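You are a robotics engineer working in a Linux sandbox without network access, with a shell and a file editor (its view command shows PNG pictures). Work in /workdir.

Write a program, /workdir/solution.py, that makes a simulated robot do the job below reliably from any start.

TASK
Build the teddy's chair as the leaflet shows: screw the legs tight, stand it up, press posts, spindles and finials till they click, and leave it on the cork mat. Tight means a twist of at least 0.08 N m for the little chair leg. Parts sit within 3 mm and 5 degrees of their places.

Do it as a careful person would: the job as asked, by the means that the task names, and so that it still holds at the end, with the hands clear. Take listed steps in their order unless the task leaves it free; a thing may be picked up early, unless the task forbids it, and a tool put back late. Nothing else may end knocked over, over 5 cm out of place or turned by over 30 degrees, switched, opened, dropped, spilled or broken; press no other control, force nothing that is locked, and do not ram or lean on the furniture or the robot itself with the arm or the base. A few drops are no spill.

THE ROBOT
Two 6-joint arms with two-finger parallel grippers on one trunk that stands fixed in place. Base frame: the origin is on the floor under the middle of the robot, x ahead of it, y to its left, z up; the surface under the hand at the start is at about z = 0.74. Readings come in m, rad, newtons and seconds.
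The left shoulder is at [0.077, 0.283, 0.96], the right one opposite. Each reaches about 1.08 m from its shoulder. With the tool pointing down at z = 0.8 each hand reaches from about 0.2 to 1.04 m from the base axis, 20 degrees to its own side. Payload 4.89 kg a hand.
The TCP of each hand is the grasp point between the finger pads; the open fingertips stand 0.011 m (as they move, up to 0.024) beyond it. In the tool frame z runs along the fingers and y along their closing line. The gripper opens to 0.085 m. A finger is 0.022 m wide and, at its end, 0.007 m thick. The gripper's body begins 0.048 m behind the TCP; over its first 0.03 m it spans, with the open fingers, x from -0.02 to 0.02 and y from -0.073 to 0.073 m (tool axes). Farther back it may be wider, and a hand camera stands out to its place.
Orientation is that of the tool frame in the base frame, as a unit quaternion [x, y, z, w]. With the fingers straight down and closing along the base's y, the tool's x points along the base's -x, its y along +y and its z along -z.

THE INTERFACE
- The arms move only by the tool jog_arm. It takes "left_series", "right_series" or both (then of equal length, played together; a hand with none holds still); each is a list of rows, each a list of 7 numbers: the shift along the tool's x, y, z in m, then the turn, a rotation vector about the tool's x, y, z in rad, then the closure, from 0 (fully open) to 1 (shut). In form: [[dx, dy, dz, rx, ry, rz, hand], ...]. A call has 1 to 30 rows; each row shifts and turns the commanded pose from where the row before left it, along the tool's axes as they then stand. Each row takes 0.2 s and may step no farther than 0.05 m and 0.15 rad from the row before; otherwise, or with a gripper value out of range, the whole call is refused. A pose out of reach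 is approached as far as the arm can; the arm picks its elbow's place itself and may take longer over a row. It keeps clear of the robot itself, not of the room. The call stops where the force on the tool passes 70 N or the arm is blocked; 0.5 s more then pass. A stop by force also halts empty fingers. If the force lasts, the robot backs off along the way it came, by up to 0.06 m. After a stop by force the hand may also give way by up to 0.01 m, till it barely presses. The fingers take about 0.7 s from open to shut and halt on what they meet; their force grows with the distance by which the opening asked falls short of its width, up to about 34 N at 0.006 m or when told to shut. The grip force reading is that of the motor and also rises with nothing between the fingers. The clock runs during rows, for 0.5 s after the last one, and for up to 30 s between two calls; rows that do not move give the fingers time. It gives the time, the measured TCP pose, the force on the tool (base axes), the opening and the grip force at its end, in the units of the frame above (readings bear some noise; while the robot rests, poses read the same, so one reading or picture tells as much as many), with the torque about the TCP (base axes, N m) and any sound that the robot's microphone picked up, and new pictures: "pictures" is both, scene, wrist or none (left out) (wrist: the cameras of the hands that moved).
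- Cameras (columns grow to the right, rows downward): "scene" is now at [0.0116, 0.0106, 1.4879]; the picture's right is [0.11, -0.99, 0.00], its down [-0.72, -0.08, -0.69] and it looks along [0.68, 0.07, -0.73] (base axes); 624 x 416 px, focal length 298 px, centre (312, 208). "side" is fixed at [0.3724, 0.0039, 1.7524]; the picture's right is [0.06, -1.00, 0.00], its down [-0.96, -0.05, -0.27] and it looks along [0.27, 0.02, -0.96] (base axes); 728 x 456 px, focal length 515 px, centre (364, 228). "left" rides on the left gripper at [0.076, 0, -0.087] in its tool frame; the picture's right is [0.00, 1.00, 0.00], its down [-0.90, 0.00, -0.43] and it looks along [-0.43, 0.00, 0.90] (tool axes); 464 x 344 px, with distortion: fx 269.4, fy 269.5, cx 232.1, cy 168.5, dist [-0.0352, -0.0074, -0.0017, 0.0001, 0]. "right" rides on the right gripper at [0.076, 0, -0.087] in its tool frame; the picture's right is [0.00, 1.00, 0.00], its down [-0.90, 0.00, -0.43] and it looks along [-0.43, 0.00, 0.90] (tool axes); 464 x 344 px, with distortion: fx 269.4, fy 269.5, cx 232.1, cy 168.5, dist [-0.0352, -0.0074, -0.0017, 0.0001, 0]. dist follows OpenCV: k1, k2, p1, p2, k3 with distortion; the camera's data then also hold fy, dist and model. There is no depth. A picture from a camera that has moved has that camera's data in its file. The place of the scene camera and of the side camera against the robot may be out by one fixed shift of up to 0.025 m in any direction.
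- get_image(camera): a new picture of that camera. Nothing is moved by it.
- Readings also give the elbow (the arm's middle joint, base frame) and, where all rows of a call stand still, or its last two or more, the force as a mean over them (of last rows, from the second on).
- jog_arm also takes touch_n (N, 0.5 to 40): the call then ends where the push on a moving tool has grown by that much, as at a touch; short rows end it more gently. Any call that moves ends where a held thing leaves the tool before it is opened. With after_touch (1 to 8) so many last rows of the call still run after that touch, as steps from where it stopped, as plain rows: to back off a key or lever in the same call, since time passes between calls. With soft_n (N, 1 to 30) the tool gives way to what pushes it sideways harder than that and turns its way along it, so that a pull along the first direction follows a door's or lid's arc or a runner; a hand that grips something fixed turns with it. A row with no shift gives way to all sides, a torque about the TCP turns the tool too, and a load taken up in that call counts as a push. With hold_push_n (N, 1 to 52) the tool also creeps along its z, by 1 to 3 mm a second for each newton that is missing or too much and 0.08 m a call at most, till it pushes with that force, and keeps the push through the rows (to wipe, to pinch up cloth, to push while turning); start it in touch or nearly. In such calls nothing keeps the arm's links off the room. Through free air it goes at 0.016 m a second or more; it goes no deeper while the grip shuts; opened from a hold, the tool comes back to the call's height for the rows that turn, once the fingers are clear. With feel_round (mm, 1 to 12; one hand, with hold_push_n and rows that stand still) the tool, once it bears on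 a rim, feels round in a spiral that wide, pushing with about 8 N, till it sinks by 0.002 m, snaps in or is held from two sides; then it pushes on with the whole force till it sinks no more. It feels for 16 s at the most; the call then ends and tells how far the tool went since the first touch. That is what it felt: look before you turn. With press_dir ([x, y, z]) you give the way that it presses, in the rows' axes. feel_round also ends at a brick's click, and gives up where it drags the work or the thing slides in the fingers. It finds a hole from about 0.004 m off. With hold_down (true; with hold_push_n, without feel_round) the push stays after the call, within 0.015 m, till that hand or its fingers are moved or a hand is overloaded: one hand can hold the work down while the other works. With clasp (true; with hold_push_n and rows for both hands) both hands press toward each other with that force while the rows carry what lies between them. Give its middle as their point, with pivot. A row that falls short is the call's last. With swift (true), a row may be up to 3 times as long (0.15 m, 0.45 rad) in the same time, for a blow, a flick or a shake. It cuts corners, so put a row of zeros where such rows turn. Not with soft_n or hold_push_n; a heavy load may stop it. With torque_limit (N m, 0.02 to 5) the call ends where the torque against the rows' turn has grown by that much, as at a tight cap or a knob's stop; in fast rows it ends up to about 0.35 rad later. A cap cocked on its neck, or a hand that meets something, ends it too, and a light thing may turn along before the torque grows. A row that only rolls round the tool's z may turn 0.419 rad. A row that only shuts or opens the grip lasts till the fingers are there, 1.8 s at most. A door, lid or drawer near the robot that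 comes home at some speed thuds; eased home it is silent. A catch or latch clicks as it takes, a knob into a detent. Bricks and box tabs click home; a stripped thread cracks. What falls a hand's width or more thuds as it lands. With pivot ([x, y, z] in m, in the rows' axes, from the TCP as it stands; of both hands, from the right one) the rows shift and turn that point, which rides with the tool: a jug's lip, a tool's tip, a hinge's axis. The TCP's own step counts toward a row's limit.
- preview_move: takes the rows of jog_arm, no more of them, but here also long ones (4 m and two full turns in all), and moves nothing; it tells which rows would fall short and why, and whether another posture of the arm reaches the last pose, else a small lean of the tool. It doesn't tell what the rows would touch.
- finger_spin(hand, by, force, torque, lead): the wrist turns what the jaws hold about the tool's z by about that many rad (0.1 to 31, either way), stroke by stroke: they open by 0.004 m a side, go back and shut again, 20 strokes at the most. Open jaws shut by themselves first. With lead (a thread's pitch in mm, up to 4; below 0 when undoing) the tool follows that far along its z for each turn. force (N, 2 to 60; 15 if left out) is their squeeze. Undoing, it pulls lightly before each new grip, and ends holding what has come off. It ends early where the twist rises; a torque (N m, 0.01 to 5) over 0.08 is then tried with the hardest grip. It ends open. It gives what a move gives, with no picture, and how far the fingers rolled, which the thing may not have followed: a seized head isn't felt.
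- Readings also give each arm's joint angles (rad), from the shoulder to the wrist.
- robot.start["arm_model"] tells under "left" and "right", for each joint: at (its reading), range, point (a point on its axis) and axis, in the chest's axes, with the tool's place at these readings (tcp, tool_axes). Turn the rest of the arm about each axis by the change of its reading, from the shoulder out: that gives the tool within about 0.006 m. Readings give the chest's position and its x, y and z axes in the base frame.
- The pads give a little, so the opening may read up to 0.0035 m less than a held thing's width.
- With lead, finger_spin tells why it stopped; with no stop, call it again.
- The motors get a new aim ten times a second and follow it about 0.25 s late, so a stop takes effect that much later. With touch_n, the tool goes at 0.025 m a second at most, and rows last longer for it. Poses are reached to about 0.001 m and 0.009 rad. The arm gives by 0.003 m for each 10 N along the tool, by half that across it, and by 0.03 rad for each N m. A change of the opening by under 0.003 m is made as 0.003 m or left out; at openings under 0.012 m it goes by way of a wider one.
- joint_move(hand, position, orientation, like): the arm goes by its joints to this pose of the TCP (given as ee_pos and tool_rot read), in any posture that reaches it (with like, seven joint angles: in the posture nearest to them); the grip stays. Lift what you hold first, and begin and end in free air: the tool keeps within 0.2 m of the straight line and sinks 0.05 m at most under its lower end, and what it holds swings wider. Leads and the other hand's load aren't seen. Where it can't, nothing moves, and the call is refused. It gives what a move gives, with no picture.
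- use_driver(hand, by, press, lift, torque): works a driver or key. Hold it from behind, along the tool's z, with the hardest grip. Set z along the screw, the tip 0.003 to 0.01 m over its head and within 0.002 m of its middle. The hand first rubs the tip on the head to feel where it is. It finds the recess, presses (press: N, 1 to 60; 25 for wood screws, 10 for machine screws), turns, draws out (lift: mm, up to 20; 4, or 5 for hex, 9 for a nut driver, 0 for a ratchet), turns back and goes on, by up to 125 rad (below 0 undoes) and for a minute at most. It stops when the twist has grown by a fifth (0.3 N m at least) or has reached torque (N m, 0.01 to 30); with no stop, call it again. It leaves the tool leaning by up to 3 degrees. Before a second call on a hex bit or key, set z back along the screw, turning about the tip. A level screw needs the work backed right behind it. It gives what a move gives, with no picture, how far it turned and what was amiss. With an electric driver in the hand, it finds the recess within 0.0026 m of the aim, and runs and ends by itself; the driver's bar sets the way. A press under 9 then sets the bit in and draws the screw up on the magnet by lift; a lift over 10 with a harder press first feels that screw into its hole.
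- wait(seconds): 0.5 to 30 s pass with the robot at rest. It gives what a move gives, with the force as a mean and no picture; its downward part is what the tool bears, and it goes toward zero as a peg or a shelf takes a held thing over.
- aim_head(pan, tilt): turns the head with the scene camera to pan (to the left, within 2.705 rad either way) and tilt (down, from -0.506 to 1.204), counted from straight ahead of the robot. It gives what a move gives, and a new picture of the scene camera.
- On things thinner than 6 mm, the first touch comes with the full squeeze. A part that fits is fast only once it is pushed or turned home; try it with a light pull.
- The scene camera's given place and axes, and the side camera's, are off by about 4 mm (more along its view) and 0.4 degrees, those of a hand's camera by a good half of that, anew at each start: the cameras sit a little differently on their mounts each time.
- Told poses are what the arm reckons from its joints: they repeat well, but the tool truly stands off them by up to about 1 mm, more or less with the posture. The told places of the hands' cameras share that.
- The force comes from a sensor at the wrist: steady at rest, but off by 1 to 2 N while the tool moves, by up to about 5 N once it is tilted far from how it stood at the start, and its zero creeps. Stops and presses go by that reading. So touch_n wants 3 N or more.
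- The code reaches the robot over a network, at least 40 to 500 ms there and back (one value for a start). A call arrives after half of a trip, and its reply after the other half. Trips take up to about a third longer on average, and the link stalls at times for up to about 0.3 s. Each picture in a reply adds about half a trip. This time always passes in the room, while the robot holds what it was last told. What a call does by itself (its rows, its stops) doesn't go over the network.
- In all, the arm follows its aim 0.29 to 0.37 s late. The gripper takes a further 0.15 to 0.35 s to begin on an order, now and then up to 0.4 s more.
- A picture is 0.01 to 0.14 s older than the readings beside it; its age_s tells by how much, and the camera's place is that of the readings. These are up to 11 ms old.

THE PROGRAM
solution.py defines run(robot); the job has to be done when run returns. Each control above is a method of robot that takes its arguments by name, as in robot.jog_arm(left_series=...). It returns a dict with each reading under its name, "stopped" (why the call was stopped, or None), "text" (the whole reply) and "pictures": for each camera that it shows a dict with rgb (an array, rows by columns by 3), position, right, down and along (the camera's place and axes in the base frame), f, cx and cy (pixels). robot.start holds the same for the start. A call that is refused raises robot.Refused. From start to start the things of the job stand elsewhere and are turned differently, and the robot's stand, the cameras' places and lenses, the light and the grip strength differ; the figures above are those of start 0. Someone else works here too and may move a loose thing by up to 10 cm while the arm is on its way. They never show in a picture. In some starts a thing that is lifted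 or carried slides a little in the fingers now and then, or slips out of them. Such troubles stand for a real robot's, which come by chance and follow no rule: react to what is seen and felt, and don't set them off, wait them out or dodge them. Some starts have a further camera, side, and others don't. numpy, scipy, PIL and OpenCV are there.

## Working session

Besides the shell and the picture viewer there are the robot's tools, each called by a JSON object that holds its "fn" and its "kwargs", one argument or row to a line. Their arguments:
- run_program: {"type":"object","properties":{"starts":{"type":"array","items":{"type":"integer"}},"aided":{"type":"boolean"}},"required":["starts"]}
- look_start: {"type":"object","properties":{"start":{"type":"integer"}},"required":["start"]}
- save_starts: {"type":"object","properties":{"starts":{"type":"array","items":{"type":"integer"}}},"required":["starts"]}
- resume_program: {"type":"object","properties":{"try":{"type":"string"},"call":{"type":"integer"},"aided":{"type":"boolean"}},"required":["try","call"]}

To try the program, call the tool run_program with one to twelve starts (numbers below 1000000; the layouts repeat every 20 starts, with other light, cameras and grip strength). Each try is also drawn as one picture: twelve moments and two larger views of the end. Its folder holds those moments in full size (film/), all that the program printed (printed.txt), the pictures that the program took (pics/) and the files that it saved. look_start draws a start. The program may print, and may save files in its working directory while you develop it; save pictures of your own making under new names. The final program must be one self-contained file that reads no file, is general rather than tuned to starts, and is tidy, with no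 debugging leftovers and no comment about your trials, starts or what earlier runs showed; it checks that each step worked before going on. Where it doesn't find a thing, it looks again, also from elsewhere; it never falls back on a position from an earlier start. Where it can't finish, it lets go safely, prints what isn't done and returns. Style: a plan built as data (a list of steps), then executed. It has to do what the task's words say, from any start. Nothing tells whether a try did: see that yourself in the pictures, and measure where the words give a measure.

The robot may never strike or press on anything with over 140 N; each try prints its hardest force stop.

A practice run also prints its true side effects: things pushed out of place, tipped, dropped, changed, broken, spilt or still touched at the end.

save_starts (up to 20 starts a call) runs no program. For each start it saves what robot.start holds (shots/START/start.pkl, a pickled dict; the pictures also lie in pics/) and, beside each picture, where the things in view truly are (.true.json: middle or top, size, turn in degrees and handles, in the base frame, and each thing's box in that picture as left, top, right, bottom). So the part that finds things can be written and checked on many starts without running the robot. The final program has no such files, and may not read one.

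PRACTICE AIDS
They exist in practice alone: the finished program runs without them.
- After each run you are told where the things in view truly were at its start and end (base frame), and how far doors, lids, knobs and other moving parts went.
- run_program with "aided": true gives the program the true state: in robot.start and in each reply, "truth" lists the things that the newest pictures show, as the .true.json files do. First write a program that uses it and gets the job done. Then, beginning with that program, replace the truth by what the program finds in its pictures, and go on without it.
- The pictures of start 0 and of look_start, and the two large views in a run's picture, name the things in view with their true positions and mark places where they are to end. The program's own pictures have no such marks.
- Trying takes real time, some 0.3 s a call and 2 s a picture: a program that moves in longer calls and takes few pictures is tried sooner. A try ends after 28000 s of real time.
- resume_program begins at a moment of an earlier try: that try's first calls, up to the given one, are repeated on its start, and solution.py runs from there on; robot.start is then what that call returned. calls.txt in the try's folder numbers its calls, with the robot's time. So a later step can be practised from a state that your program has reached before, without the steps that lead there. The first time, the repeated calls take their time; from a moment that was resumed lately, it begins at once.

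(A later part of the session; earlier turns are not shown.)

```bash
cd /workdir; cat dev/p4_bench.py dev/p4z_scan.py
```

```text
# ---------------------------------------------------------------- knowing the table

PARKING_HEIGHT = 1.08


def shows_seat(fit):
    """Whether a fit of the chair is good, both as a whole and along the seat's rim."""
    return min(fit.share, fit.shares[0]) > 0.45 and fit.share + fit.shares[0] > 1.15


class Bench:
    """What is known of the things on the table, and how the hands get about among them."""

    def __init__(self, robot):
        self.body = Body(robot)
        self.left, self.right = Arm(self.body, "left"), Arm(self.body, "right")
        self.arms = {"left": self.left, "right": self.right}
        self.parts = kit()
        self.trays, self.mat, self.seat, self.leaflet = {}, None, None, None
        self.standing, self.place = False, None

    def other(self, arm):
        return self.right if arm is self.left else self.left

    def holder_of(self, part):
        return next((arm for arm in self.arms.values() if arm.load is part), None)

    def frame_of(self, part):
        arm = self.holder_of(part)
        if arm:
            return arm.tool @ arm.held
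        if part.fitted:
            return (self.seat @ OTHER_FACE if self.standing and part.kind is LEG else self.seat) @ part.home
        return part.stray or self.trays[part.tray] @ part.slot

    def parts_on_seat(self):
        return [part for part in self.parts if part.fitted and (part.kind is not LEG or not self.standing)]

    def solids(self, but=()):
        """The parts whose places are known, as shapes with frames."""
        return [(part.kind.shape, self.frame_of(part)) for part in self.parts if not part.lost and part not in but]

    def seat_solid(self):
        return SEAT_FACE if self.standing else SEAT_UNDERSIDE, self.seat

    def floors(self):
        return [(TABLE_TOP, Frame()), (MAT, self.mat), *((TRAY, tray) for tray in self.trays.values())]

    def backdrop(self):
        return [(LEAFLET, self.leaflet @ LEAFLET_SLANT)]

    def chair_model(self):
        members = self.parts_on_seat()
        return Model([(self.seat_solid()[0], Frame())] + [(part.kind.shape, part.home) for part in members],
                     self.solids([part for part in self.parts if part.fitted]))

    def skyline(self):
        """The height of the highest thing that stands on the table."""
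        return max(self.seat.origin[2], *(part.kind.extent(self.frame_of(part))[1] for part in self.parts
                                          if not part.lost and not self.holder_of(part)))

    def clear_height(self, arm):
        """The height at which the hand, with what it carries, passes over everything."""
        below = [FINGER_REACH]
        if arm.load:
            below += [-arm.load.kind.extent(Frame(axes=axes) @ arm.held)[0] for axes in (arm.tool.axes, pointing_down())]
        return self.skyline() + max(below) + 20 * MM

    def spare_spot(self, arm):
        """A free place on the table, beside this hand's tray."""
        return (self.trays[arm.side] @ Frame(mm(-10, arm.sign * 180, 0))).at_height(TABLE)

    def park(self, arm):
        """Gets a hand out of the way; with a part in it, it stays over the table."""
        if arm.load:
            spot = self.spare_spot(arm).at_height(self.clear_height(arm)).origin
            place, height = arm.within_reach(Frame(spot, pointing_down(arm.bearing(spot)))), 0.0
        else:
            place, height = Frame([0.5, arm.sign * 0.5, PARKING_HEIGHT], pointing_down()), PARKING_HEIGHT
        if not arm.has_chair and not arm.is_at(place):
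            arm.travel(place, max(height, self.clear_height(arm) if self.seat else 0))

    def go(self, arm, target):
        self.park(self.other(arm))
        arm.travel(target, self.clear_height(arm))

    def look_from(self, arm, place):
        self.go(arm, place)
        return arm.look()

    def low_route(self, arm, target, bow):
        """A bowed way to the target on which the hand and its load just pass over everything."""
        kind, solids = arm.load.kind, [*self.floors(), *self.backdrop(), self.seat_solid(), *self.solids([arm.load])]
        load, girth = arm.held(kind.line()), np.median(kind.shape.half) + 18 * MM
        stations = arm.route(target, bow)
        apart = np.abs(np.subtract.outer(*[np.arange(len(stations))] * 2))
        for _ in range(2):
            hands, radii = zip(*(arm.balls(station, arm.opening) for station in stations))
            loads = np.array([station(load) for station in stations]) - UP * (kind.slack - girth)
            heights = [station.origin[2] for station in stations] + lift_needed(
                solids, np.concatenate([hands, loads], axis=1), np.r_[radii[0] + 12 * MM, [girth] * len(load)])
            heights[[0, -1]] = np.maximum(heights[[0, -1]], [arm.tool.origin[2], target.origin[2]])
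            heights = np.max(heights - apart * 38 * MM, axis=1)
            stations = [arm.within_reach(station.at_height(height)) for station, height in zip(stations, heights)]
        return stations

    def carry(self, arm, target):
        """Takes the load there no higher than need be, so that it does not fall far if it slips."""
        self.park(self.other(arm))
        route = min((self.low_route(arm, target, bow) for bow in mm(0, 45, -45, 90)),
                    key=lambda stations: sum(station.origin[2] - TABLE - arm.load.kind.hold for station in stations))
        log("carry", len(route), [int(s.origin[2] / MM) for s in route], round((route[len(route) // 2].origin[0] - (route[0].origin[0] + route[-1].origin[0]) / 2) / MM))
        arm.move(*route, target)

    def survey(self):
        """Finds the mat and the trays roughly, with the head camera."""
        self.park(self.left)
        self.park(self.right)
        for pan, tilt in ((0.0, 0.85), (0.2, 0.7), (-0.2, 1.0)):
            view = View(self.body.do("aim_head", pan=pan, tilt=tilt)["pictures"]["scene"])
            chart = Map(view, np.array([0.7, 0, TABLE + 10 * MM]), np.array([0.3, 0.75]), 4 * MM)
            middle = chart.seen & np.all(np.abs(chart.points[..., :2] - [0.72, 0]) < [0.2, 0.55], axis=-1)
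            blue, green = (tint - np.median(tint[middle]) for tint in tints(chart.rgb))
            mat, share = match_rectangle(chart, (green < -0.14) & (blue < -0.15), MAT_SIZE)
            shares = [share]
            for arm in (self.left, self.right):
                side = arm.sign * (chart.points[..., 1] - mat.origin[1]) > 0
                tray, share = match_rectangle(chart, (blue > 0.35) & (green < blue) & side, TRAY_SIZE)
                self.trays[arm.side] = tray.at_height(TRAY_TOP)
                shares.append(share)
            log("survey", mat, self.trays, np.array(shares))
            if min(shares) > 0.4:
                self.mat = mat.at_height(MAT_TOP)
                self.seat = self.mat.raised(SEAT_THICKNESS)
                behind = Frame(mat.origin + mm(250, 60, 0)).at_height(TABLE)
                self.leaflet = find_level([view], LEAFLET_MODEL, behind, 150 * MM, 24).frame
                return
        raise Trouble("the mat and the trays are not to be seen")

    def find_seat(self, arm):
        """Looks for the seat all about where it was, however it is turned, from one place after another."""
        model = self.chair_model()
        for aside in (0, 90, -90):
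            place = self.seat.shifted(mm(0, aside, 0)).at_height(max(self.clear_height(arm), 1.0 + 0.06 * self.standing))
            view = self.look_from(arm, arm.within_reach(Frame(place.origin, pointing_down(arm.bearing(place.origin)))))
            for yaw in (0, 90, -90):
                rough = find_level([view], model, self.seat.turned("z", yaw), 130 * MM, 46).frame
                fit = max((find_level([view], model, rough.turned("z", flip), 6 * MM, 2, FLOATING) for flip in (0, 180)),
                          key=lambda found: found.share)
                log("find seat", fit, self.seat)
                if shows_seat(fit):
                    self.seat = fit.frame.at_height(self.seat.origin[2])
                    return
        raise Trouble("the seat is not to be seen")

    def calibrate(self, side):
        """Finds how a hand camera truly sits, from views of the seat's holes all round."""
        arm = self.arms[side]
        arm.aim_opening(FULL_OPENING)
        self.find_seat(arm)
        views, sights = [], []
        for yaw, height in ((-70, 190), (-120, 95), (0, 95), (120, 95), (70, 190)):
            axes = pointing_down(arm.bearing(self.seat.origin) + yaw)
            arm.travel(arm.within_reach(Frame(self.seat.origin + mm(0, 0, height), axes)), 0.0)
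            view = arm.look()
            seat = find_level([view], Model.of(SEAT_UNDERSIDE), self.seat, 15 * MM, 2, FLOATING).frame
            for k, hole in enumerate(LEG_HOLES * [1, 1, 0], 1):
                fit = fit_outline([view], Model.of(SEAT_UNDERSIDE, groups=slice(k, k + 1)), seat, SHIFT, (2.5, 1.5))
                if fit.shares[0] > 0.8:
                    sights.append((view, hole, view.project(fit.frame(hole))))
            views.append(view)
        check(len(sights) >= 12, "too few of the seat's holes were seen")

        def unpack(values):
            mount = Frame(CAMERA_PLACE + values[:3], CAMERA_AXES @ Rotation.from_rotvec(values[3:6]).as_matrix())
            return mount, self.seat @ Frame.level([*values[6:8], 0], np.degrees(values[8]))

        def misses(values):
            mount, seat = unpack(values)
            errors = [view.project(seat(hole), view.tool @ mount) - pixel for view, hole, pixel in sights]
            return np.r_[np.ravel(errors), values[:3] * 0.2 / (2 * MM), values[3:6] * 0.2 / 0.005]

        result = least_squares(misses, np.zeros(9), loss="soft_l1", f_scale=0.3, x_scale=MM)
        log("calib", arm.side, len(sights), result.x[:3] / MM, np.degrees(result.x[3:6]), np.percentile(np.abs(result.fun), [50, 80, 100]))
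        check(np.percentile(np.abs(result.fun), 80) < 0.6, "the views of the seat do not agree")
        arm.mount, self.seat = unpack(result.x)
        for view in views:
            view.camera = view.tool @ arm.mount
        fit = find_level(views, Model.of(MAT), self.mat, 60 * MM, 6)
        log("mat", fit, self.seat); truth()
        if fit.share > 0.3:
            self.mat = fit.frame
        fit = find_level(views, LEAFLET_MODEL, self.leaflet, 60 * MM, 4)
        log("leaflet", fit, self.leaflet)
        if fit.share > 0.3:
            self.leaflet = fit.frame

    def find_tray(self, side):
        arm = self.arms[side]
        for aside in (0, 80, -80):
            tray = self.trays[side]
            view = self.look_from(arm, arm.within_reach(Frame(tray(mm(0, aside, 240)), pointing_down(tray.yaw, -15))))
            chart = Map(view, tray.origin, 0.25, 2.5 * MM)
            blue, green = tints(chart.rgb)
            warm = np.percentile(blue[chart.seen], 35)
            tray, _ = match_rectangle(chart, (blue > warm + 0.35) & (green - blue < 0.4), TRAY_SIZE)
            fit = find_level([view], Model.of(TRAY, self.solids()), tray, 12 * MM, 4)
            log("tray", side, fit)
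            if fit.share > 0.5:
                self.trays[side] = fit.frame
                return
        raise Trouble(f"the {side} tray is not to be seen")

    def follow_seat(self, arm, view):
        """Tells whether the view shows the seat about where it was; if not, looks for it."""
        fit = find_level([view], self.chair_model(), self.seat, 10 * MM, 6)
        log("seat", round(fit.share, 2), round(fit.shares[0], 2), fit.frame, self.seat.local(fit.frame.origin) / MM)
        if shows_seat(fit):
            self.seat = fit.frame
        else:
            self.find_seat(arm)
        return shows_seat(fit)


# ---------------------------------------------------------------- spotting a part in pictures

NEUTRAL = 0.2

# Where a part may be: its middle, the way along it, and the evidence for that.
Lead = namedtuple("Lead", "evidence centre lengthwise")


class Scan:
    """A view with the known things struck out, in which to look for a part of one kind.

    The turned parts are paler than what they lie on, and the flat ones redder.
    """

    def __init__(self, view, kind, parts, seat, floors):
        self.view, self.kind, self.seat, self.eye = view, kind, seat, view.camera.origin
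        drop = (self.eye[2] - TABLE) / np.maximum(-view.all_rays[..., 2], 0.05)
        self.range = np.percentile(drop[view.clear], 30)
        blur = max(1.0, 0.4 / self.range)
        glow = cv2.GaussianBlur(np.log(view.rgb + 16) @ ([0.5, 0, 0.5] if kind.round else [1.6, 0, -0.6]), (0, 0), blur)
        self.slope = (np.gradient(glow, axis=1) + 1j * np.gradient(glow, axis=0)) * blur
        struck = np.uint8(~view.clear)
        for shape, frame in parts:
            corners = box_corners(shape, frame, MM)
            if view.camera.local(corners)[:, 2].min() > 0.02:
                cv2.fillConvexPoly(struck, cv2.convexHull(np.rint(view.project(corners)).astype(np.int32)), 1)
        self.free = struck == 0
        for shape, frame in (seat, *floors):
            for depth in (0, shape.top - shape.bottom):
                rim = np.rint(view.project(frame(shape.rim - UP * depth))).astype(np.int32)
                cv2.polylines(struck, [rim], True, 1, 3)
        self.struck = struck > 0
        ground = self.eye + drop[..., None] * view.all_rays
        self.near = ground[..., 0] < 1.2
        table = self.free & (np.abs(ground[..., 0] - seat[1].origin[0]) < 0.2) & (np.abs(ground[..., 1]) < 0.62)
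        table &= in_sight([seat, *floors], ground, self.eye, 5 * MM)
        blue, green = (tint - np.median(tint[table if table.any() else view.clear])
                       for tint in tints(cv2.GaussianBlur(view.rgb, (0, 0), 0.8)))
        if kind.round:
            self.wood = (blue > -0.2) & (blue < 0.42) & (np.abs(green) < 0.2)
        else:
            self.wood = (blue < -0.2) & (green < -0.08)

    @staticmethod
    def flank(slope, struck, inward):
        """How much a slope looks like the part's edge, given the way into the part: 0 to 1."""
        rise = np.maximum((slope * np.conj(inward)).real, 0)
        return np.where(struck, NEUTRAL, rise ** 4 / (np.abs(slope) ** 2 + 0.02 ** 2) ** 2)

    @cached_property
    def bars(self):
        """Pairs of rays through places where wood lies between two parallel edges."""
        height, width = self.struck.shape
        side, ball = int(np.hypot(height, width)), self.kind is FINIAL
        ratings = []
        for degrees in range(0, 180, 5):
            onto = cv2.getRotationMatrix2D((width / 2, height / 2), degrees, 1)
            onto[:, 2] += (side - width) / 2, (side - height) / 2
            layers = [self.flank(self.slope, self.struck, way * np.exp(1j * np.radians(degrees))) for way in (1j, -1j)]
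            layers = cv2.warpAffine(np.dstack([*layers, self.wood & self.free]).astype(np.float32), onto, (side, side))
            rating = []
            for scale in self.view.focal[0] / self.range * 1.2 ** np.arange(-2, 4):
                length = int((0.1 if ball else 0.35) * self.kind.length * scale) * 2 + 1
                upper, lower, wood = cv2.split(cv2.blur(layers, (length, 1)))
                half = int(round(self.kind.girth * scale))
                rating.append(np.minimum(np.roll(upper, half, 0), np.roll(lower, -half, 0)) * wood)
            ratings.append(cv2.warpAffine(np.max(rating, axis=0), onto, (width, height), flags=cv2.WARP_INVERSE_MAP | 1))
        rating = (np.mean(ratings, axis=0) if ball else np.max(ratings, axis=0)) * self.near
        bars = []
        while len(bars) < 4 and rating.max() > 0.22:
            row, column = np.unravel_index(np.argmax(rating), rating.shape)
            angle = np.radians(5 * np.argmax([layer[row, column] for layer in ratings]))
            run = np.array([np.cos(angle), np.sin(angle)])
            bars.append(self.view.rays([column, row] + np.outer((0, 10), run)))
            reach = self.view.focal[0] / self.range * np.array([self.kind.length / 2, 2 * self.kind.girth])
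            cv2.ellipse(rating, (int(column), int(row)), (int(reach[0]), int(reach[1])), np.degrees(angle), 0, 360, 0, -1)
        return bars

    def evidence(self, centres, axes, share=1.0):
        """How much the picture speaks for, or against, this share of a part with these middles and axes."""
        view, kind = self.view, self.kind
        rays = unit(centres - self.eye)
        steps = np.linspace(-0.45, 0.45, 12) * kind.length * share
        if kind is FINIAL:
            angles = np.linspace(0, np.pi, len(steps), endpoint=False)[:, None]
            first = unit(np.cross(rays, view.camera.axes[:, 1]))[:, None]
            axes, steps = first * np.cos(angles) + np.cross(rays[:, None], first) * np.sin(angles), 0 * steps
        else:
            axes = axes[:, None]
        points = centres[:, None] + steps[:, None] * axes
        across = np.cross(axes, rays[:, None])
        middle, *flanks = (view.project(points + side * kind.girth * unit(across)) for side in (0, 1, -1))
        sides = [self.flank(view.read(self.slope, flank), view.read(self.struck, flank),
                            np.exp(1j * np.angle((middle - flank) @ [1, 1j]))) for flank in flanks]
        seen = view.read(self.free, middle) * in_sight([self.seat], points, self.eye) * np.linalg.norm(across, axis=-1)
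        count = np.maximum(seen.sum(axis=1), 1e-3)
        left, right, wood = (np.sum(seen * values, axis=1) / count for values in (*sides, view.read(self.wood, middle)))
        return (np.sqrt(left * right) * wood - NEUTRAL) * seen.mean(axis=1)


def follow_bar(scans, source, bar, floors):
    """The likeliest place of a part that one scan shows as this bar."""
    kind, (ray, beside) = source.kind, bar
    heights = np.arange(TABLE + 4 * MM, source.seat[1].origin[2] + 0.1, 3 * MM)
    leans = np.radians([0] if kind is FINIAL else np.arange(-80, 81, 5))
    sideways = unit(beside - (beside @ ray) * ray)
    centres = np.repeat(source.eye + np.outer((heights - source.eye[2]) / min(ray[2], -0.05), ray), len(leans), axis=0)
    axes = np.tile(np.outer(np.cos(leans), sideways) + np.outer(np.sin(leans), ray), (len(heights), 1))

    def best(centres, axes, share):
        ends = centres[:, None] + np.linspace(-0.5, 0.5, 5)[:, None] * share * kind.length * axes[:, None]
        gap = np.min([shape.distance(frame.local(ends)) for shape, frame in floors], axis=(0, 2)) - kind.girth
        evidence = sum(scan.evidence(centres, axes, share) for scan in scans)
        evidence -= np.clip(gap / 0.15, 0, 0.2) + np.maximum(-gap - 8 * MM, 0) / 0.02 + 0.05 * np.abs(axes[:, 2])
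        k = np.argmax(evidence)
        return Lead(evidence[k], centres[k], axes[k])

    lead = best(centres, axes, 0.6)
    for _ in range(2):
        shifts = np.outer(np.linspace(-0.35, 0.35, 29) * kind.length, lead.lengthwise)
        lead = best(lead.centre + shifts, np.tile(lead.lengthwise, (len(shifts), 1)), 1.0)
        steps = grid(1, 1, 1, step=1)
        shifts, turns = np.repeat(steps, len(steps), axis=0), np.tile(steps, (len(steps), 1))
        lead = best(lead.centre + 1.2 * MM * shifts, unit(lead.lengthwise + 0.03 * turns), 1.0)
    if kind is FINIAL:
        return lead._replace(lengthwise=UP)
    beyond = lead.centre + np.outer((-0.8, 0.8), kind.length * lead.lengthwise)
    going_on = sum(scan.evidence(beyond, np.tile(lead.lengthwise, (2, 1)), 0.4) for scan in scans)
    return lead._replace(evidence=lead.evidence - max(*going_on, 0))


def fit_freely(views, kind, frame, blinds):
    """Fits a part that lies about where this frame puts it, trying the attitudes that look alike."""
    model, free = Model.of(kind.shape, blinds), range(5 if kind.round else 6)
    shifts = grid(*(2 * MM + 0.1 * kind.length * kind.lengthwise), step=2 * MM)

    def shifted(guess):
        return search_outline(views, model, [guess], shifts @ guess.axes.T)

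    fits = []
    for found, _ in sorted((shifted(frame @ attitude) for attitude in kind.attitudes), key=lambda pair: -pair[1])[:4]:
        found, _ = shifted(fit_outline(views, model, found, free, (3, 2)).frame)
        fit = fit_outline(views, model, found, free, (3, 2, 1.5, 1.2))
        fits.append((rate_outline(views, model, fit.frame, np.zeros((1, 3)))[0] + fit.share, fit))
    log("freely", [(round(float(r), 2), round(float(f.share), 2)) for r, f in fits])
    return max(fits, key=lambda rated: rated[0])[1]


def varied_views(views, point, count=3):
    """A few of the views that show this point large and from different sides."""
    rays = {view: unit(point - view.camera.origin) for view in views}
    chosen = [min(views, key=lambda view: view.pixel_size(point))]
    while len(chosen) < min(count, len(views)):
        chosen.append(max(views, key=lambda view: min(np.linalg.norm(rays[view] - rays[other]) for other in chosen)
                          / view.pixel_size(point) ** 2))
    return chosen


def sightings(scans, floors, blinds):
    """Fits of the part at the few places that the scans speak most for."""
    kind, fits = scans[0].kind, []
    leads = sorted((follow_bar(scans, scan, bar, floors) for scan in scans for bar in scan.bars),
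                   key=lambda lead: -lead.evidence)
    while leads and leads[0].evidence > 0.05 and len(fits) < 4:
        lead = leads[0]
        leads = [other for other in leads if np.linalg.norm(other.centre - lead.centre) > 25 * MM]
        views = [scan.view for scan in scans if scan.evidence(lead.centre[None], lead.lengthwise[None])[0] > 0.05]
        if views:
            frame = kind.along(lead.centre, lead.lengthwise)
            fits.append(fit_freely(varied_views(views, lead.centre), kind, frame, blinds))
            log("lead", round(lead.evidence, 2), lead.centre / MM, lead.lengthwise, len(views), round(fits[-1].share, 2))
    return fits
```

```bash
cd /workdir; cat dev/p5_search.py dev/p5z_mover.py
```

```text
# ---------------------------------------------------------------- looking for a part that went astray

COLUMN = UP * np.arange(0, 0.3, 0.025)[:, None]


class Finder(Bench):
    """Looks for lost parts."""

    hunts = 0

    def chair_holder(self):
        return next((arm for arm in self.arms.values() if arm.has_chair), None)

    def free_arms(self):
        return [arm for arm in self.arms.values() if not arm.load and not arm.has_chair]

    def obstacles(self, near, but=()):
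        """What stands about near this point, the other hand included where it has the chair."""
        solids = [self.seat_solid(), *self.solids(but)]
        solids += [(HAND_SHAPE, arm.tool) for arm in self.arms.values() if arm.has_chair]
        return [(shape, frame) for shape, frame in solids if shape.distance(frame.local(near)) < 0.4]

    def lookouts(self, swing):
        """Hands and places from which all of the table within reach is seen, under the seat too."""
        places = []
        for arm in self.free_arms():
            seat, tray = (frame.at_height(TABLE).origin for frame in (self.seat, self.trays[arm.side]))
            aside = mm(0, arm.sign, 0)
            for point, yaw, pitch in ((tray - 30 * aside, 0, -15), (seat + 60 * aside, -80, 5), (seat, -15, 12),
                                      (tray + 200 * aside, 0, -15), (tray + mm(240, 0, 0), 0, 10),
                                      (tray - 140 * aside - mm(90, 0, 0), 0, -15)):
                place = outlook(point, arm.sign * (yaw + swing), pitch, 0.46)
                place = arm.within_reach(place.at_height(max(place.origin[2], self.clear_height(arm))))
                if arm.reaches(place):
                    places.append((arm, place))
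        return places

    def sockets(self, part):
        """The empty slots and holes that the part could have fallen into."""
        twins = [twin for twin in self.parts if twin.kind is part.kind]
        return ([self.trays[twin.tray] @ twin.slot for twin in twins if twin.fitted or twin.stray]
                + [self.seat @ twin.home.raised(3 * MM * (not part.kind.stands)) for twin in twins if not twin.fitted])

    def suspects(self, part):
        """Looks all over the table; gives the frames at which the part may be, the likeliest first."""
        if not self.chair_holder():
            self.find_seat(max(self.free_arms(), key=lambda arm: arm.sign * self.seat.origin[1]))
        views = [self.look_about(arm, place) for arm, place in self.lookouts((0, -40, 40)[self.hunts % 3])]
        self.hunts += 1
        kind, seat, floors, others = part.kind, self.seat_solid(), self.floors(), self.solids([part])
        blinds = [seat, *others, *floors[2:]]
        fits = sightings([Scan(view, kind, others, seat, floors[1:]) for view in views], [seat, *floors], blinds)
        for socket in self.sockets(part):
            centre = socket(kind.shape.centre)
            showing = [view for view in views if view.shows(centre) and in_sight(blinds, centre, view.camera.origin, -MM)]
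            if showing:
                fits.append(fit_outline(varied_views(showing, centre), Model.of(kind.shape, blinds), socket, range(3)))
        log("suspects", [(round(float(f.share), 2), round(float(self.credit(kind, f)), 2), (f.frame(kind.shape.centre) / MM).round()) for f in fits]); true_part(part, None)
        fits.sort(key=lambda fit: -self.credit(kind, fit))
        return [fit.frame for fit in fits[:4] if fit.share > 0.4]

    def credit(self, kind, fit):
        """How far a fit is to be believed: the leaflet's print and borders look somewhat like parts."""
        return fit.share - 0.15 * (clearance(self.backdrop(), fit.frame(kind.shape.centre)) < 25 * MM)

    def vantages(self, part, frame):
        """A hand and two places, well apart, from which it sees much of the part from nearby."""
        line, lengthwise = frame(part.kind.line()), frame.axes @ part.kind.lengthwise
        centre = line.mean(axis=0)
        obstacles, options = self.obstacles(centre, [part]), []
        solids = obstacles + self.floors() + self.backdrop()
        nearest = max(0.14, 1.15 * part.kind.length)
        for arm, yaw, pitch in itertools.product(self.free_arms(), range(0, 360, 30), (-15, 5, 25)):
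            for distance in nearest * 1.25 ** np.arange(7):
                place = outlook(centre, yaw, pitch, distance)
                if arm.reaches(place) and arm.room(solids, place, FULL_OPENING, self.descent(arm, place)) > 15 * MM:
                    eye = place(CAMERA_PLACE)
                    seen = in_sight(obstacles, line, eye, -MM).mean()
                    merit = seen ** 2 / (distance + 2 * arm.crossing(place.origin))
                    options.append((merit, arm, place, np.cross(unit(eye - centre), lengthwise)))
                    break
        pairs = [(min(a[0], b[0]) * min(np.linalg.norm(np.cross(a[3], b[3])), 0.7), a[1], [a[2], b[2]])
                 for a, b in itertools.combinations(options, 2) if a[1] is b[1]]
        return max(pairs, key=lambda pair: pair[0], default=(0, None, []))[1:]

    def descent(self, arm, place):
        """The shifts through which the hand comes down to this place."""
        top = arm.within_reach(place.at_height(max(place.origin[2], self.clear_height(arm))))
        return np.linspace(0, 1, 2 + int(top.distance_to(place) / 0.025))[:, None] * (top.origin - place.origin)

    def look_about(self, arm, place):
        arm.aim_opening(FULL_OPENING)
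        return self.look_from(arm, place)

    def look_closely(self, part, frame):
        arm, places = self.vantages(part, frame)
        if not places:
            return Fit(frame, 0.0, ())
        views = [self.look_about(arm, place) for place in places]
        fit = fit_freely(views, part.kind, frame, self.obstacles(frame.origin, [part]) + self.floors()[2:])
        log("closely", arm.side, fit); true_part(part, fit.frame)
        return fit

    def search(self, part):
        """Gives the frame of a part that has strayed."""
        kind = part.kind
        fits = [] if part.lost else [self.look_closely(part, part.stray)]
        if not fits or fits[0].share < 0.6:
            part.lost = True
            for frame in self.suspects(part):
                fits.append(self.look_closely(part, frame))
                if self.credit(kind, fits[-1]) > 0.62:
                    break
        fit = max(fits, key=lambda found: self.credit(kind, found), default=None)
        check(fit and self.credit(kind, fit) > 0.48, f"the {kind.name} is not to be found")
        frame = kind.likest(fit.frame, Frame())
        if kind.stands and frame.tilt < (8 if kind.round else 2.5):
            frame = Frame.level(frame(kind.shape.centre) - kind.shape.centre, frame.yaw)
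        part.stray, part.lost = frame, False
        return frame


# ---------------------------------------------------------------- carrying the chair

class Mover(Finder):
    """Takes the chair by one of its parts and sets it down elsewhere."""

    def lift_chair(self, arm, height):
        if not arm.has_chair:
            arm.has_chair, arm.held = True, arm.tool.inverse() @ self.seat
        arm.slide(UP * height, 5 * MM)
        log("lifted", arm.reading("force"), arm.reading("ft_torque")); truth()

    def lower_chair(self, arm, place):
        """Lowers the chair, which hangs a little over this place, until it rests."""
        check(arm.lower_to((place @ arm.held.inverse()).origin[2] - 12 * MM, pace=2 * MM), "the chair found no rest")
        log("down", (arm.tool @ arm.held).origin / MM - place.origin / MM); truth()
        self.seat = place

    def carry_chair(self, arm, place, height=30 * MM):
        self.lift_chair(arm, height)
        arm.move(place.raised(height) @ arm.held.inverse(), pace=10 * MM, swing=0.05)
        self.lower_chair(arm, place)

    def release_chair(self, arm):
        arm.has_chair = False
        arm.grip(arm.opening + 20 * MM)
        arm.back_off(90 * MM)

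    def handles(self):
        """Grips on the back posts, in the seat's frame, by which the chair can be lifted until the rail is on."""
        posts = [part for part in self.parts_on_seat() if part.kind is BACK_POST]
        if any(part.kind is RAIL for part in self.parts_on_seat()):
            return []
        return [Frame(post.home(mm(0, 0, 120)), pointing_down(np.degrees(np.arctan2(*post.home.origin[1::-1])) + side))
                for post in posts for side in (90, -90)]

    def take_chair(self, arm, place):
        """Grips the standing chair so that this hand can carry it to the place."""
        grips = [grip for grip in self.handles() if arm.reaches(self.seat @ grip) and arm.reaches(place.raised(30 * MM) @ grip)]
        check(grips, "the chair offers the hand nothing to lift it by")
        grip = max(grips, key=lambda grip: arm.sign * self.seat(grip.origin)[1]
                   - 0.1 * MM * abs(arm.posture(self.seat @ grip).twist))
        arm.aim_opening(BACK_POST.width + 16 * MM)
        view = self.look_from(arm, arm.within_reach((self.seat @ grip).raised(70 * MM)))
        check(self.follow_seat(arm, view), "the chair has moved")
        arm.move(arm.within_reach((self.seat @ grip).raised(52 * MM)), pace=0.02)
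        check(not arm.creep_to(self.seat @ grip, touch=3), "something is in the way of the hand")
        arm.settle(self.seat @ grip)
        check(abs(arm.grip(0) - BACK_POST.width) < 2.5 * MM, "the hand did not get a good hold of the chair")

    def draw_chair_aside(self, points):
        """Moves the chair as far from these points as there is room for, and keeps hold of it."""
        feet = np.concatenate([LEG.line() + leg.home.origin for leg in self.parts[:4]])
        chair = self.seat(np.r_[OTHER_FACE(feet), SEAT_FACE.rim])
        solids = self.floors()[2:] + self.backdrop() + self.solids([p for p in self.parts if p.fitted or p.stray])
        level = points * [1, 1, 0] + self.seat.origin * UP
        shifts = [shift for shift in grid(0.08, 0.2, 0, step=0.01)
                  if np.min(chair[:len(feet), 0]) + shift[0] > self.mat.origin[0] - 0.16
                  and clearance(solids, chair + np.linspace(0.5, 1, 3)[:, None, None] * shift) > 18 * MM]
        shift = max(shifts, key=lambda shift: np.minimum(SEAT_FACE.distance(self.seat.local(level - shift) - UP * MM), 0.08).mean()
                    + 0.02 * abs(shift[1]) - 0.05 * np.linalg.norm(shift), default=np.zeros(3))
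        arm = self.left if shift[1] > 0 else self.right
        log("aside", shift / MM)
        self.take_chair(arm, self.seat.shifted(shift))
        self.carry_chair(arm, self.seat.shifted(shift))

    def border(self, chair, shifts=np.zeros((1, 3))):
        """How far within the mat's edge the feet of the standing chair are, so shifted."""
        feet = self.mat.local(chair(LEG_HOLES) + shifts[:, None])[..., :2]
        return (MAT_SIZE / 2 - np.abs(feet)).min(axis=(1, 2))

    def is_in_place(self):
        return (self.seat.distance_to(self.place) < 30 * MM and self.seat.angle_to(self.place) < 15
                and self.border(self.seat)[0] > min(8 * MM, self.border(self.place)[0] - 4 * MM))

    def put_chair_back(self):
        """Returns the standing chair to its place on the mat, if it is off it and can be lifted."""
        arm = self.chair_holder()
        if not arm:
            if not self.standing or self.is_in_place() or not self.handles():
                return
            arm = max(self.free_arms(), key=lambda arm: arm.sign * self.seat.origin[1])
            self.take_chair(arm, self.place)
        self.park(self.other(arm))
        self.carry_chair(arm, self.place)
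        self.release_chair(arm)
```

```bash
cd /workdir; cat dev/p6_handling.py
```

```text
# ---------------------------------------------------------------- getting a part into a hand

# Grip is the tool's frame in the part's; withdrawal the shift after which the way up is free.
Grasp = namedtuple("Grasp", "cost arm grip opening withdrawal")
PAD = 11 * MM
HOP = UP * 6 * MM


def across(kind, side, way, pitch=0):
    """Tool axes, in the part's frame, for a hand that comes from this side, and the width it meets."""
    ahead = way * kind.lengthwise
    closing = np.cross(-side, ahead)
    width = 2 * (kind.shape.half[0] if kind.round else kind.shape.half @ np.abs(closing))
    return np.c_[ahead, closing, -side] @ turn("y", pitch), width


def sides(kind, first, step):
    return Rotation.from_rotvec(np.radians(np.arange(0, 360, step))[:, None] * kind.lengthwise).apply(first)


def side_holds(kind, way, pitch):
    """Costs and places of the TCP, along the part and along the tool's x and z, for pads that cross it."""
    cos, sin = np.cos(np.radians(pitch)), np.sin(np.radians(abs(pitch)))
    for spot, depth in itertools.product(kind.spots - kind.middle, mm(3, 4, 5.5, 7.5, 10)):
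        tip = (depth - PAD * sin) / cos
        contact = PAD / cos + min(PAD / cos, tip / sin if pitch else 1.0)
        if min(kind.length / 2 - abs(spot) + contact / 2, contact) > 4.5 * MM:
            yield (12 * MM / depth + abs(spot) / 0.1,
                   spot + way * np.sign(pitch) * (PAD / cos - contact / 2), 0.0, tip - FINGER_REACH)


def end_holds(kind, way, pitch):
    """The same for pads that lie along one end of the part."""
    usual = kind.shape.top - kind.hold + FINGER_REACH / 2 if kind.round else 40 * MM
    for inset, aside in itertools.product((*mm(6, 14, 26), usual), mm(0, 7, -7)):
        if 4 * MM < inset < kind.length / 2 + 5 * MM:
            yield (1 + 8 * MM / inset + abs(aside) / (5 * MM),
                   way * np.sign(pitch) * (inset - kind.length / 2), aside, -FINGER_REACH / 2)


def grips_on(kind, frame):
    """Grips from above on a part that is at this frame, each with a cost and the width to be gripped."""
    top = kind.nearest_side(frame.axes[2] * [1, 1, not kind.round] + 1e-9)
    for side, way, pitch in itertools.product(sides(kind, top, 12 if kind.round else 90), (1, -1), range(-90, 91, 15)):
        axes, width = across(kind, side, way, pitch)
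        lean = 180 - Frame(axes=frame.axes @ axes).tilt
        if lean < 50 and (way > 0 or abs(pitch) < 90):
            for cost, along, x, z in (side_holds if abs(pitch) < 50 else end_holds)(kind, way, pitch):
                origin = kind.shape.centre + along * kind.lengthwise + axes @ [x, 0, z]
                yield cost + lean / 25 + min(abs(pitch), 90 - abs(pitch)) / 45, Frame(origin, axes), width


def can_meet(given, opening, taking, width):
    """Whether two hands can have these grips on a part at once, roughly square to each other."""
    return (-0.35 < taking.axes[:, 2] @ given.axes[:, 2] < 0.55
            and gap_between(given, opening, taking, width + 18 * MM) > 2 * MM)


def usual_taking(kind, given, opening):
    """The usual grip, or one a little off it, that a second hand can take while the first has this one."""
    shifts = mm([0, 0, 0], [0, 0, 4], [0, 0, 9.5]) if kind.round else np.outer((0, 7, -7, 14, -14), mm(1, 0, 0))
    facing = kind.spun("z", np.degrees(np.arctan2(*given.axes[1::-1, 2]))) if kind.round else Frame()
    grips = (facing @ like @ kind.grip.shifted(shift) for shift in shifts for like in kind.likenesses())
    return next((grip for grip in grips if can_meet(given, opening, grip, kind.width)), None)


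def passing_taking(kind, given, opening):
    """A grip across a round part that a second hand can take, and from which it can pass it back."""
    if not kind.round:
        return None
    for spot, side in itertools.product(kind.spots, sides(kind, unit(given.axes[:, 1] * [1, 1, 0]), 90)):
        axes, width = across(kind, side, -1)
        grip = Frame(spot * kind.lengthwise + side * FINGER_REACH / 2, axes)
        if can_meet(given, opening, grip, width) and usual_taking(kind, grip, width):
            return grip
    return None


def taking_grip(kind, given, opening):
    return usual_taking(kind, given, opening) or passing_taking(kind, given, opening)


def passes(kind, grip, width):
    """How many times the part changes hands on the way from this grip to the usual one; 3 if it cannot."""
    if kind.is_usual(grip):
        return 0
    return 1 if usual_taking(kind, grip, width) else 2 if passing_taking(kind, grip, width) else 3


class Handler(Mover):
    """Takes parts up, from their slots or from wherever they have come to lie."""

    def fetch(self, part):
        """Gets the part into a hand in the usual grip, unless it turns out to be in its place."""
        for _ in range(14):
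            arm = self.holder_of(part)
            if arm or part.fitted:
                self.put_chair_back()
            if part.fitted or arm and arm.holds_properly() and self.can_fit(arm, part):
                return
            if (arm and arm.misses < 3 and not arm.holds_properly()
                    and taking_grip(part.kind, arm.held.inverse(), arm.opening)):
                self.hand_over(arm)
            elif arm:
                self.lay_aside(arm)
            elif part.stray:
                self.retrieve(part)
            else:
                self.pick(part)
        raise Trouble(f"the {part.kind.name} does not come to hand")

    def can_fit(self, arm, part):
        over = self.seat(part.home.origin) + UP * (part.kind.hold + part.kind.lead)
        return arm.side == part.tray or arm.spare_reach(over) > 12 * MM

    def grip_for(self, part, frame):
        """The part's usual grip, or the opposite one where the wrist cannot turn that far."""
        if abs(self.arms[part.hand].posture(frame @ part.kind.grip).twist) < ROLL_RANGE:
            return part.kind.grip
        return Frame.level((0, 0, 0), 180) @ part.kind.grip

    def locate(self, part):
        """Looks at the part from above and gives its frame, or None if it is not there."""
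        arm, kind = self.arms[part.hand], part.kind
        guess = self.frame_of(part)
        above = guess @ self.grip_for(part, guess).at_height(max(kind.shape.top + 45 * MM, 110 * MM))
        view = self.look_from(arm, arm.within_reach(above))
        tray = self.trays[part.tray]
        fit = fit_outline([view], Model.of(TRAY, self.solids()), tray)
        log("tray", round(fit.share, 2), (fit.frame(part.slot.origin) - tray(part.slot.origin)) / MM)
        if fit.share > 0.6:
            self.trays[part.tray] = fit.frame
        guess = self.frame_of(part)
        blinds = self.obstacles(guess.origin, [part]) + self.floors()[2:]
        fit = find_level([view], Model.of(kind.shape, blinds), guess, 6 * MM, 0 if kind.round else 6)
        log("part", kind.name, round(fit.share, 2), guess.local(fit.frame.origin) / MM, round(wrap(fit.frame.yaw - guess.yaw), 2))
        if fit.share < 0.45:
            return None
        return guess if kind.round and guess.distance_to(fit.frame) < 1.5 * MM else fit.frame

    def pick(self, part):
        """Takes a part from its slot."""
        arm, kind = self.arms[part.hand], part.kind
        arm.aim_opening(kind.width + 18 * MM)
        frame = self.locate(part)
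        if frame is None:
            tray = self.trays[part.tray]
            self.find_tray(part.tray)
            if tray.distance_to(self.trays[part.tray]) < 4 * MM:
                part.stray, part.lost = self.frame_of(part), True
            return
        grip = self.grip_for(part, frame)
        arm.move(frame @ grip.at_height(max(kind.shape.top, kind.hold) + FINGER_REACH + 8 * MM), pace=0.025)
        check(not arm.lower_to((frame @ grip).origin[2], touch=6, pace=4 * MM), f"something is in the way of the {kind.name}")
        arm.settle(frame @ grip)
        width = arm.grip(0)
        log("grip", width)
        check(abs(width - kind.width) < 2.5 * MM, f"the hand did not get a good hold of the {kind.name}")
        arm.take_hold(part, frame, grip)
        arm.slide(UP * 24 * MM, 6 * MM)

    def let_go(self, arm, part):
        top = part.kind.extent(self.frame_of(part))[1]
        arm.grip(arm.opening + 14 * MM)
        arm.load = None
        arm.slide(UP * max(top + FINGER_REACH + 12 * MM - arm.tool.origin[2], 20 * MM), 20 * MM)

    def retrieve(self, part):
        """Finds a part that has strayed and takes it up as it lies, or else makes room for that."""
        frame = self.search(part)
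        home, line = self.seat @ part.home, frame(part.kind.line())
        if (self.standing and np.abs(home.local(frame.origin) / [1, 1, 2]).max() < 2 * MM
                and part.kind.likest(frame, home).angle_to(home) < 6):
            part.fitted = True
            return
        grasp = self.plan_grasp(part, frame)
        under = self.seat.local(line)
        by_chair = (self.standing and not self.chair_holder() and under[:, 2].mean() < -SEAT_THICKNESS
                    and SEAT_FACE.distance(under * [1, 1, 0]).min() < 60 * MM)
        twins = [twin for twin in self.parts if twin.kind is part.kind and not twin.fitted and not twin.stray]
        if grasp:
            self.take_up(part, frame, grasp)
        elif by_chair and self.handles():
            self.draw_chair_aside(line)
        elif by_chair and twins:
            part.slot, twins[0].slot, part.stray, twins[0].stray = twins[0].slot, part.slot, None, frame
        else:
            self.nudge(part, frame)

    def nudge(self, part, frame):
        """Pushes a part that no hand can take as it lies by one end, along itself and a little aside."""
        kind, line = part.kind, frame(part.kind.line())
        solids = self.obstacles(line[0], [part]) + self.floors()
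        walls = [solid for solid in solids + self.backdrop()
                 if box_corners(*solid)[:, 2].max() > kind.extent(frame)[0] + 3 * MM]
        front, options = min(tray.origin[0] for tray in self.trays.values()) - TRAY_SIZE[0] / 2, []
        for ends, side in itertools.product((line, line[::-1]), (1, -1)):
            ahead = unit((ends[-1] - ends[0]) * [1, 1, 0] + 1e-6 * side)
            aside = side * np.cross(UP, ahead)
            push = 60 * MM * ahead + 24 * MM * aside
            after = ends + 45 * MM * ahead + np.linspace(18 * MM, 0, len(ends))[:, None] * aside
            merit = (sum(min(clearance(walls, point), 30 * MM) for point in after[[0, 2, -1]])
                     + min(after[:, 0].min() - front, 0))
            for arm, way, pitch, roll, offset in itertools.product(self.free_arms(), (1, -1), (0, 25, -25), (0, 20),
                                                                   mm(0, 3, 6)):
                axes = pointing_down(np.degrees(np.arctan2(*way * ahead[1::-1])), pitch) @ turn("x", -roll * side * way)
                tip = ends[0] - 24 * MM * ahead + offset * aside + UP * (PAD * abs(axes[2, 0]) - 2.5 * MM)
                tool = Frame(tip + UP * 2 * MM * (roll > 0), axes).backed(FINGER_REACH)
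                path = np.r_[np.linspace(0, 1, 5)[:, None] * push, self.descent(arm, tool)]
                if arm.reaches(tool) and arm.reaches(tool.shifted(push)) and arm.room(solids, tool, 0.0, path) >= 0:
                    cost = offset + (abs(pitch) + roll) * 0.1 * MM + 0.1 * arm.crossing(tip)
                    options.append((merit - cost, arm, tool, push))
        check(options, f"the {kind.name} lies where no hand gets at it")
        _, arm, tool, push = max(options, key=lambda option: option[0])
        log("nudge", arm.side, tool, push / MM, len(options))
        arm.aim_opening(0.0)
        self.go(arm, tool.raised(45 * MM))
        arm.settle(tool.raised(45 * MM), tolerance=MM)
        if arm.creep_to(tool, touch=3.5, pace=2.5 * MM):
            arm.slide(UP * 2 * MM, 2 * MM)
        arm.slide(push, 4 * MM, touch_n=8)
        arm.slide(UP * 40 * MM - 0.1 * push, 10 * MM)
        part.lost = True
        for each in self.arms.values():
            each.dead_ends = [tool]

    def plan_grasp(self, part, frame):
        """The best way to take the part as it lies; one that the other hand can follow is best."""
        kind, line = part.kind, frame(part.kind.line())
        centre, lengthwise = line.mean(axis=0), frame.axes @ kind.lengthwise
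        floors, obstacles = self.floors(), self.obstacles(centre, [part])
        if centre[2] > self.seat.origin[2]:
            floors.append(obstacles.pop(0))
        withdrawals = [shift * lengthwise for shift in mm(0, 40, -40, 80, -80, 120, -120)]
        withdrawals = [(shift, path) for shift, path in ((shift, np.linspace(0, 1, 9)[:, None] * (shift + HOP))
                                                        for shift in withdrawals)
                       if clearance(obstacles + floors, line + np.r_[path[1:], path[-1] + COLUMN][:, None]) > 2 * MM]
        best = None
        for cost, grip, width in sorted(grips_on(kind, frame), key=lambda option: option[0]):
            if best and cost > best.cost:
                break
            tool, opening = frame @ grip, width + 12 * MM
            for arm in self.free_arms():
                if not arm.reaches(tool) or arm.room(floors, tool, opening) < 0 or arm.room(obstacles, tool, opening) < 0:
                    continue
                for shift, path in withdrawals:
                    path = np.r_[path, path[-1] + self.descent(arm, tool.shifted(path[-1]))]
                    room = arm.room(obstacles, tool, opening, path)
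                    if room > 0 and arm.reaches(tool.shifted(shift)) and arm.room(floors, tool, opening, path) >= 0:
                        count = passes(kind, grip, width)
                        total = (cost + max(0, 12 * MM - room) / (3 * MM) + np.linalg.norm(shift) / 0.03
                                 + 6 * (arm.room(self.backdrop(), tool, opening, path) < 0)
                                 + arm.crossing(tool.origin) / 0.04 + 3 * count
                                 + 9 * (not self.can_fit(self.other(arm) if count == 1 else arm, part)))
                        if not best or total < best.cost:
                            best = Grasp(total, arm, grip, opening, shift)
                        break
        if best: log("grasp", round(best.cost, 1), best.arm.side, best.grip.origin / MM, best.grip.axes[:, 2], best.withdrawal / MM, best.arm.posture(frame @ best.grip)[:2])
        return best

    def take_up(self, part, frame, grasp):
        arm, tool = grasp.arm, frame @ grasp.grip
        entry = tool.shifted(grasp.withdrawal + HOP)
        arm.aim_opening(grasp.opening)
        self.go(arm, entry.raised(45 * MM))
        arm.settle(entry.raised(45 * MM), tolerance=MM)
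        arm.dead_ends.append(tool)
        if arm.creep_to(entry) or arm.creep_to(tool, touch=3.5, pace=2 * MM):
            log("touched", (arm.tool.origin - tool.origin) / MM)
            check(arm.tool.distance_to(tool) < 5 * MM, f"something is in the way of the {part.kind.name}")
            arm.slide(UP * 1.5 * MM, 2 * MM)
        else:
            arm.settle(tool)
        width = arm.grip(0)
        log("grip", width, (arm.tool.origin - tool.origin) / MM)
        check(4 * MM < width < grasp.opening - 9 * MM, f"the hand did not get a good hold of the {part.kind.name}")
        arm.dead_ends.pop()
        arm.take_hold(part, frame, grasp.grip)
        arm.move(entry, entry.raised(30 * MM), pace=8 * MM)

    def lay_aside(self, arm):
        """Puts what the hand holds down beside its tray, or an upright rod back into its slot."""
        part, kind = arm.load, arm.load.kind
        up = kind.nearest_side(arm.held.local(arm.held.origin - UP))
        ahead = kind.lengthwise if abs(up @ kind.lengthwise) < 0.5 else np.eye(3)[0]
        resting = Frame(axes=[ahead, np.cross(up, ahead), up])
        resting = resting.shifted(-resting(kind.shape.centre) * [1, 1, 0] - UP * kind.extent(resting)[0])
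        spot = self.spare_spot(arm)
        solids, options = self.obstacles(spot.origin, [part]), []
        frames = [spot.turned("z", yaw) @ resting for yaw in (0, 180, 25, -25, 155, -155, 50, -50, 130, -130)]
        if not kind.stands and kind.is_usual(arm.held.inverse()) and arm.side == part.tray:
            frames.insert(0, self.trays[part.tray] @ part.slot)
        for frame in frames:
            tool = frame @ arm.held.inverse()
            if (arm.reaches(tool) and (kind.round or frame.tilt > 45 or arm.reaches(frame @ kind.grip))
                    and arm.room(solids, tool, arm.opening, self.descent(arm, tool)) > 3 * MM):
                options.append((frame, tool))
        check(options, f"there is no room to put the {kind.name} down")
        frame, tool = options[0]
        self.go(arm, tool.raised(55 * MM))
        arm.settle(tool.raised(55 * MM), tolerance=MM)
        touched = arm.lower_to(tool.origin[2] - 8 * MM, pace=2.5 * MM)
        log("laid", touched, (arm.tool.origin - tool.origin) / MM)
        part.stray = frame
        self.let_go(arm, part)

    def meeting_place(self, giver, given, taking):
        """The part's frame in free air at which both hands, leaning toward each other, reach it."""
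        taker, kind = self.other(giver), giver.load.kind
        down, leftward = (unit(given.axes[:, 2] + sign * taking.axes[:, 2]) for sign in (1, -1))
        leftward *= -giver.sign
        upright = Frame(axes=[np.cross(down, leftward), leftward, -down])
        upright = upright.shifted(-upright((given.origin + taking.origin) / 2))
        first, last = self.trays["left"].origin, self.mat.origin * [1, 0, 0] - mm(60, 0, 0)
        for share, yaw in itertools.product(np.linspace(0, 1, 9), (0, 20, -20, 40, -40)):
            frame = Frame.level(first + share * (last - first), yaw).at_height(self.skyline() + 0.11) @ upright
            if (giver.reaches(frame @ given) and taker.reaches(frame @ taking, ROLL_RANGE - 35)
                    and taker.reaches((frame @ taking).backed(0.12))):
                return frame
        raise Trouble(f"the hands cannot meet to pass the {kind.name}")

    def hand_over(self, giver):
        """The other hand looks at the part in this one and takes it over."""
        part, kind, taker = giver.load, giver.load.kind, self.other(giver)
        given = giver.held.inverse()
        grip = taking_grip(kind, given, giver.opening)
        frame = self.meeting_place(giver, given, grip)
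        self.go(giver, frame @ given)
        away = max(-grip.local(kind.line())[:, 2].min(), 0) + FINGER_REACH + 45 * MM
        views = []
        taker.aim_opening(FULL_OPENING)
        for yaw in (-35, 35):
            taker.travel((frame @ grip).backed(away).turned("z", yaw), 0.0)
            views.append(taker.look())
        self.examine(giver, views)
        frame, grip = giver.tool @ giver.held, taking_grip(kind, giver.held.inverse(), giver.opening)
        check(grip, f"the {kind.name} has slid too far to be passed on")
        taker.aim_opening(max(kind.width, 15 * MM) + 18 * MM)
        taker.travel((frame @ grip).backed(away), 0.0)
        taker.move((frame @ grip).backed(away - 25 * MM), pace=0.015)
        taker.settle((frame @ grip).backed(away - 25 * MM))
        check(not taker.creep_to(frame @ grip), f"something is in the way of the {kind.name}")
        taker.settle(frame @ grip)
        width = taker.grip(0)
        log("taken", width, taker.reading("force"), giver.reading("force"))
        check(4 * MM < width and (abs(width - kind.width) < 3 * MM or not kind.is_usual(grip)),
              f"the hand did not get a good hold of the {kind.name}")
        giver.load = None
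        taker.take_hold(part, frame, grip)
        giver.grip(giver.opening + 14 * MM)
        giver.back_off(max(-given.local(kind.line())[:, 2].min(), 0) + 60 * MM)

    def examine(self, arm, views):
        """Finds how the part sits in this hand, from the other hand's views."""
        kind, tool = arm.load.kind, arm.tool
        fingers = [(FINGER, tool @ Frame([0, side * (arm.opening / 2 + 4 * MM), 0])) for side in (1, -1)]
        model = Model.of(kind.shape, fingers)
        pad = tool @ Frame(UP * 16 * MM)
        frames = [pad.turned("y", pitch) @ pad.inverse() @ tool @ arm.held for pitch in range(-12, 13, 3)]
        shifts = grid(*(3 * MM + 18 * MM * kind.lengthwise), step=1.5 * MM) @ frames[4].axes.T
        frame, _ = search_outline(views, model, frames, shifts)
        fit = fit_outline(views, model, frame, range(5 if kind.round else 6), (2.5, 1.5, 1, 1))
        log("examined", round(fit.share, 2), frames[4].local(fit.frame.origin) / MM, frames[4].angle_to(fit.frame)); true_part(arm.load, fit.frame)
        check(fit.share > 0.4, f"the {kind.name} is not seen well in the hand")
        arm.held = tool.inverse() @ fit.frame
```

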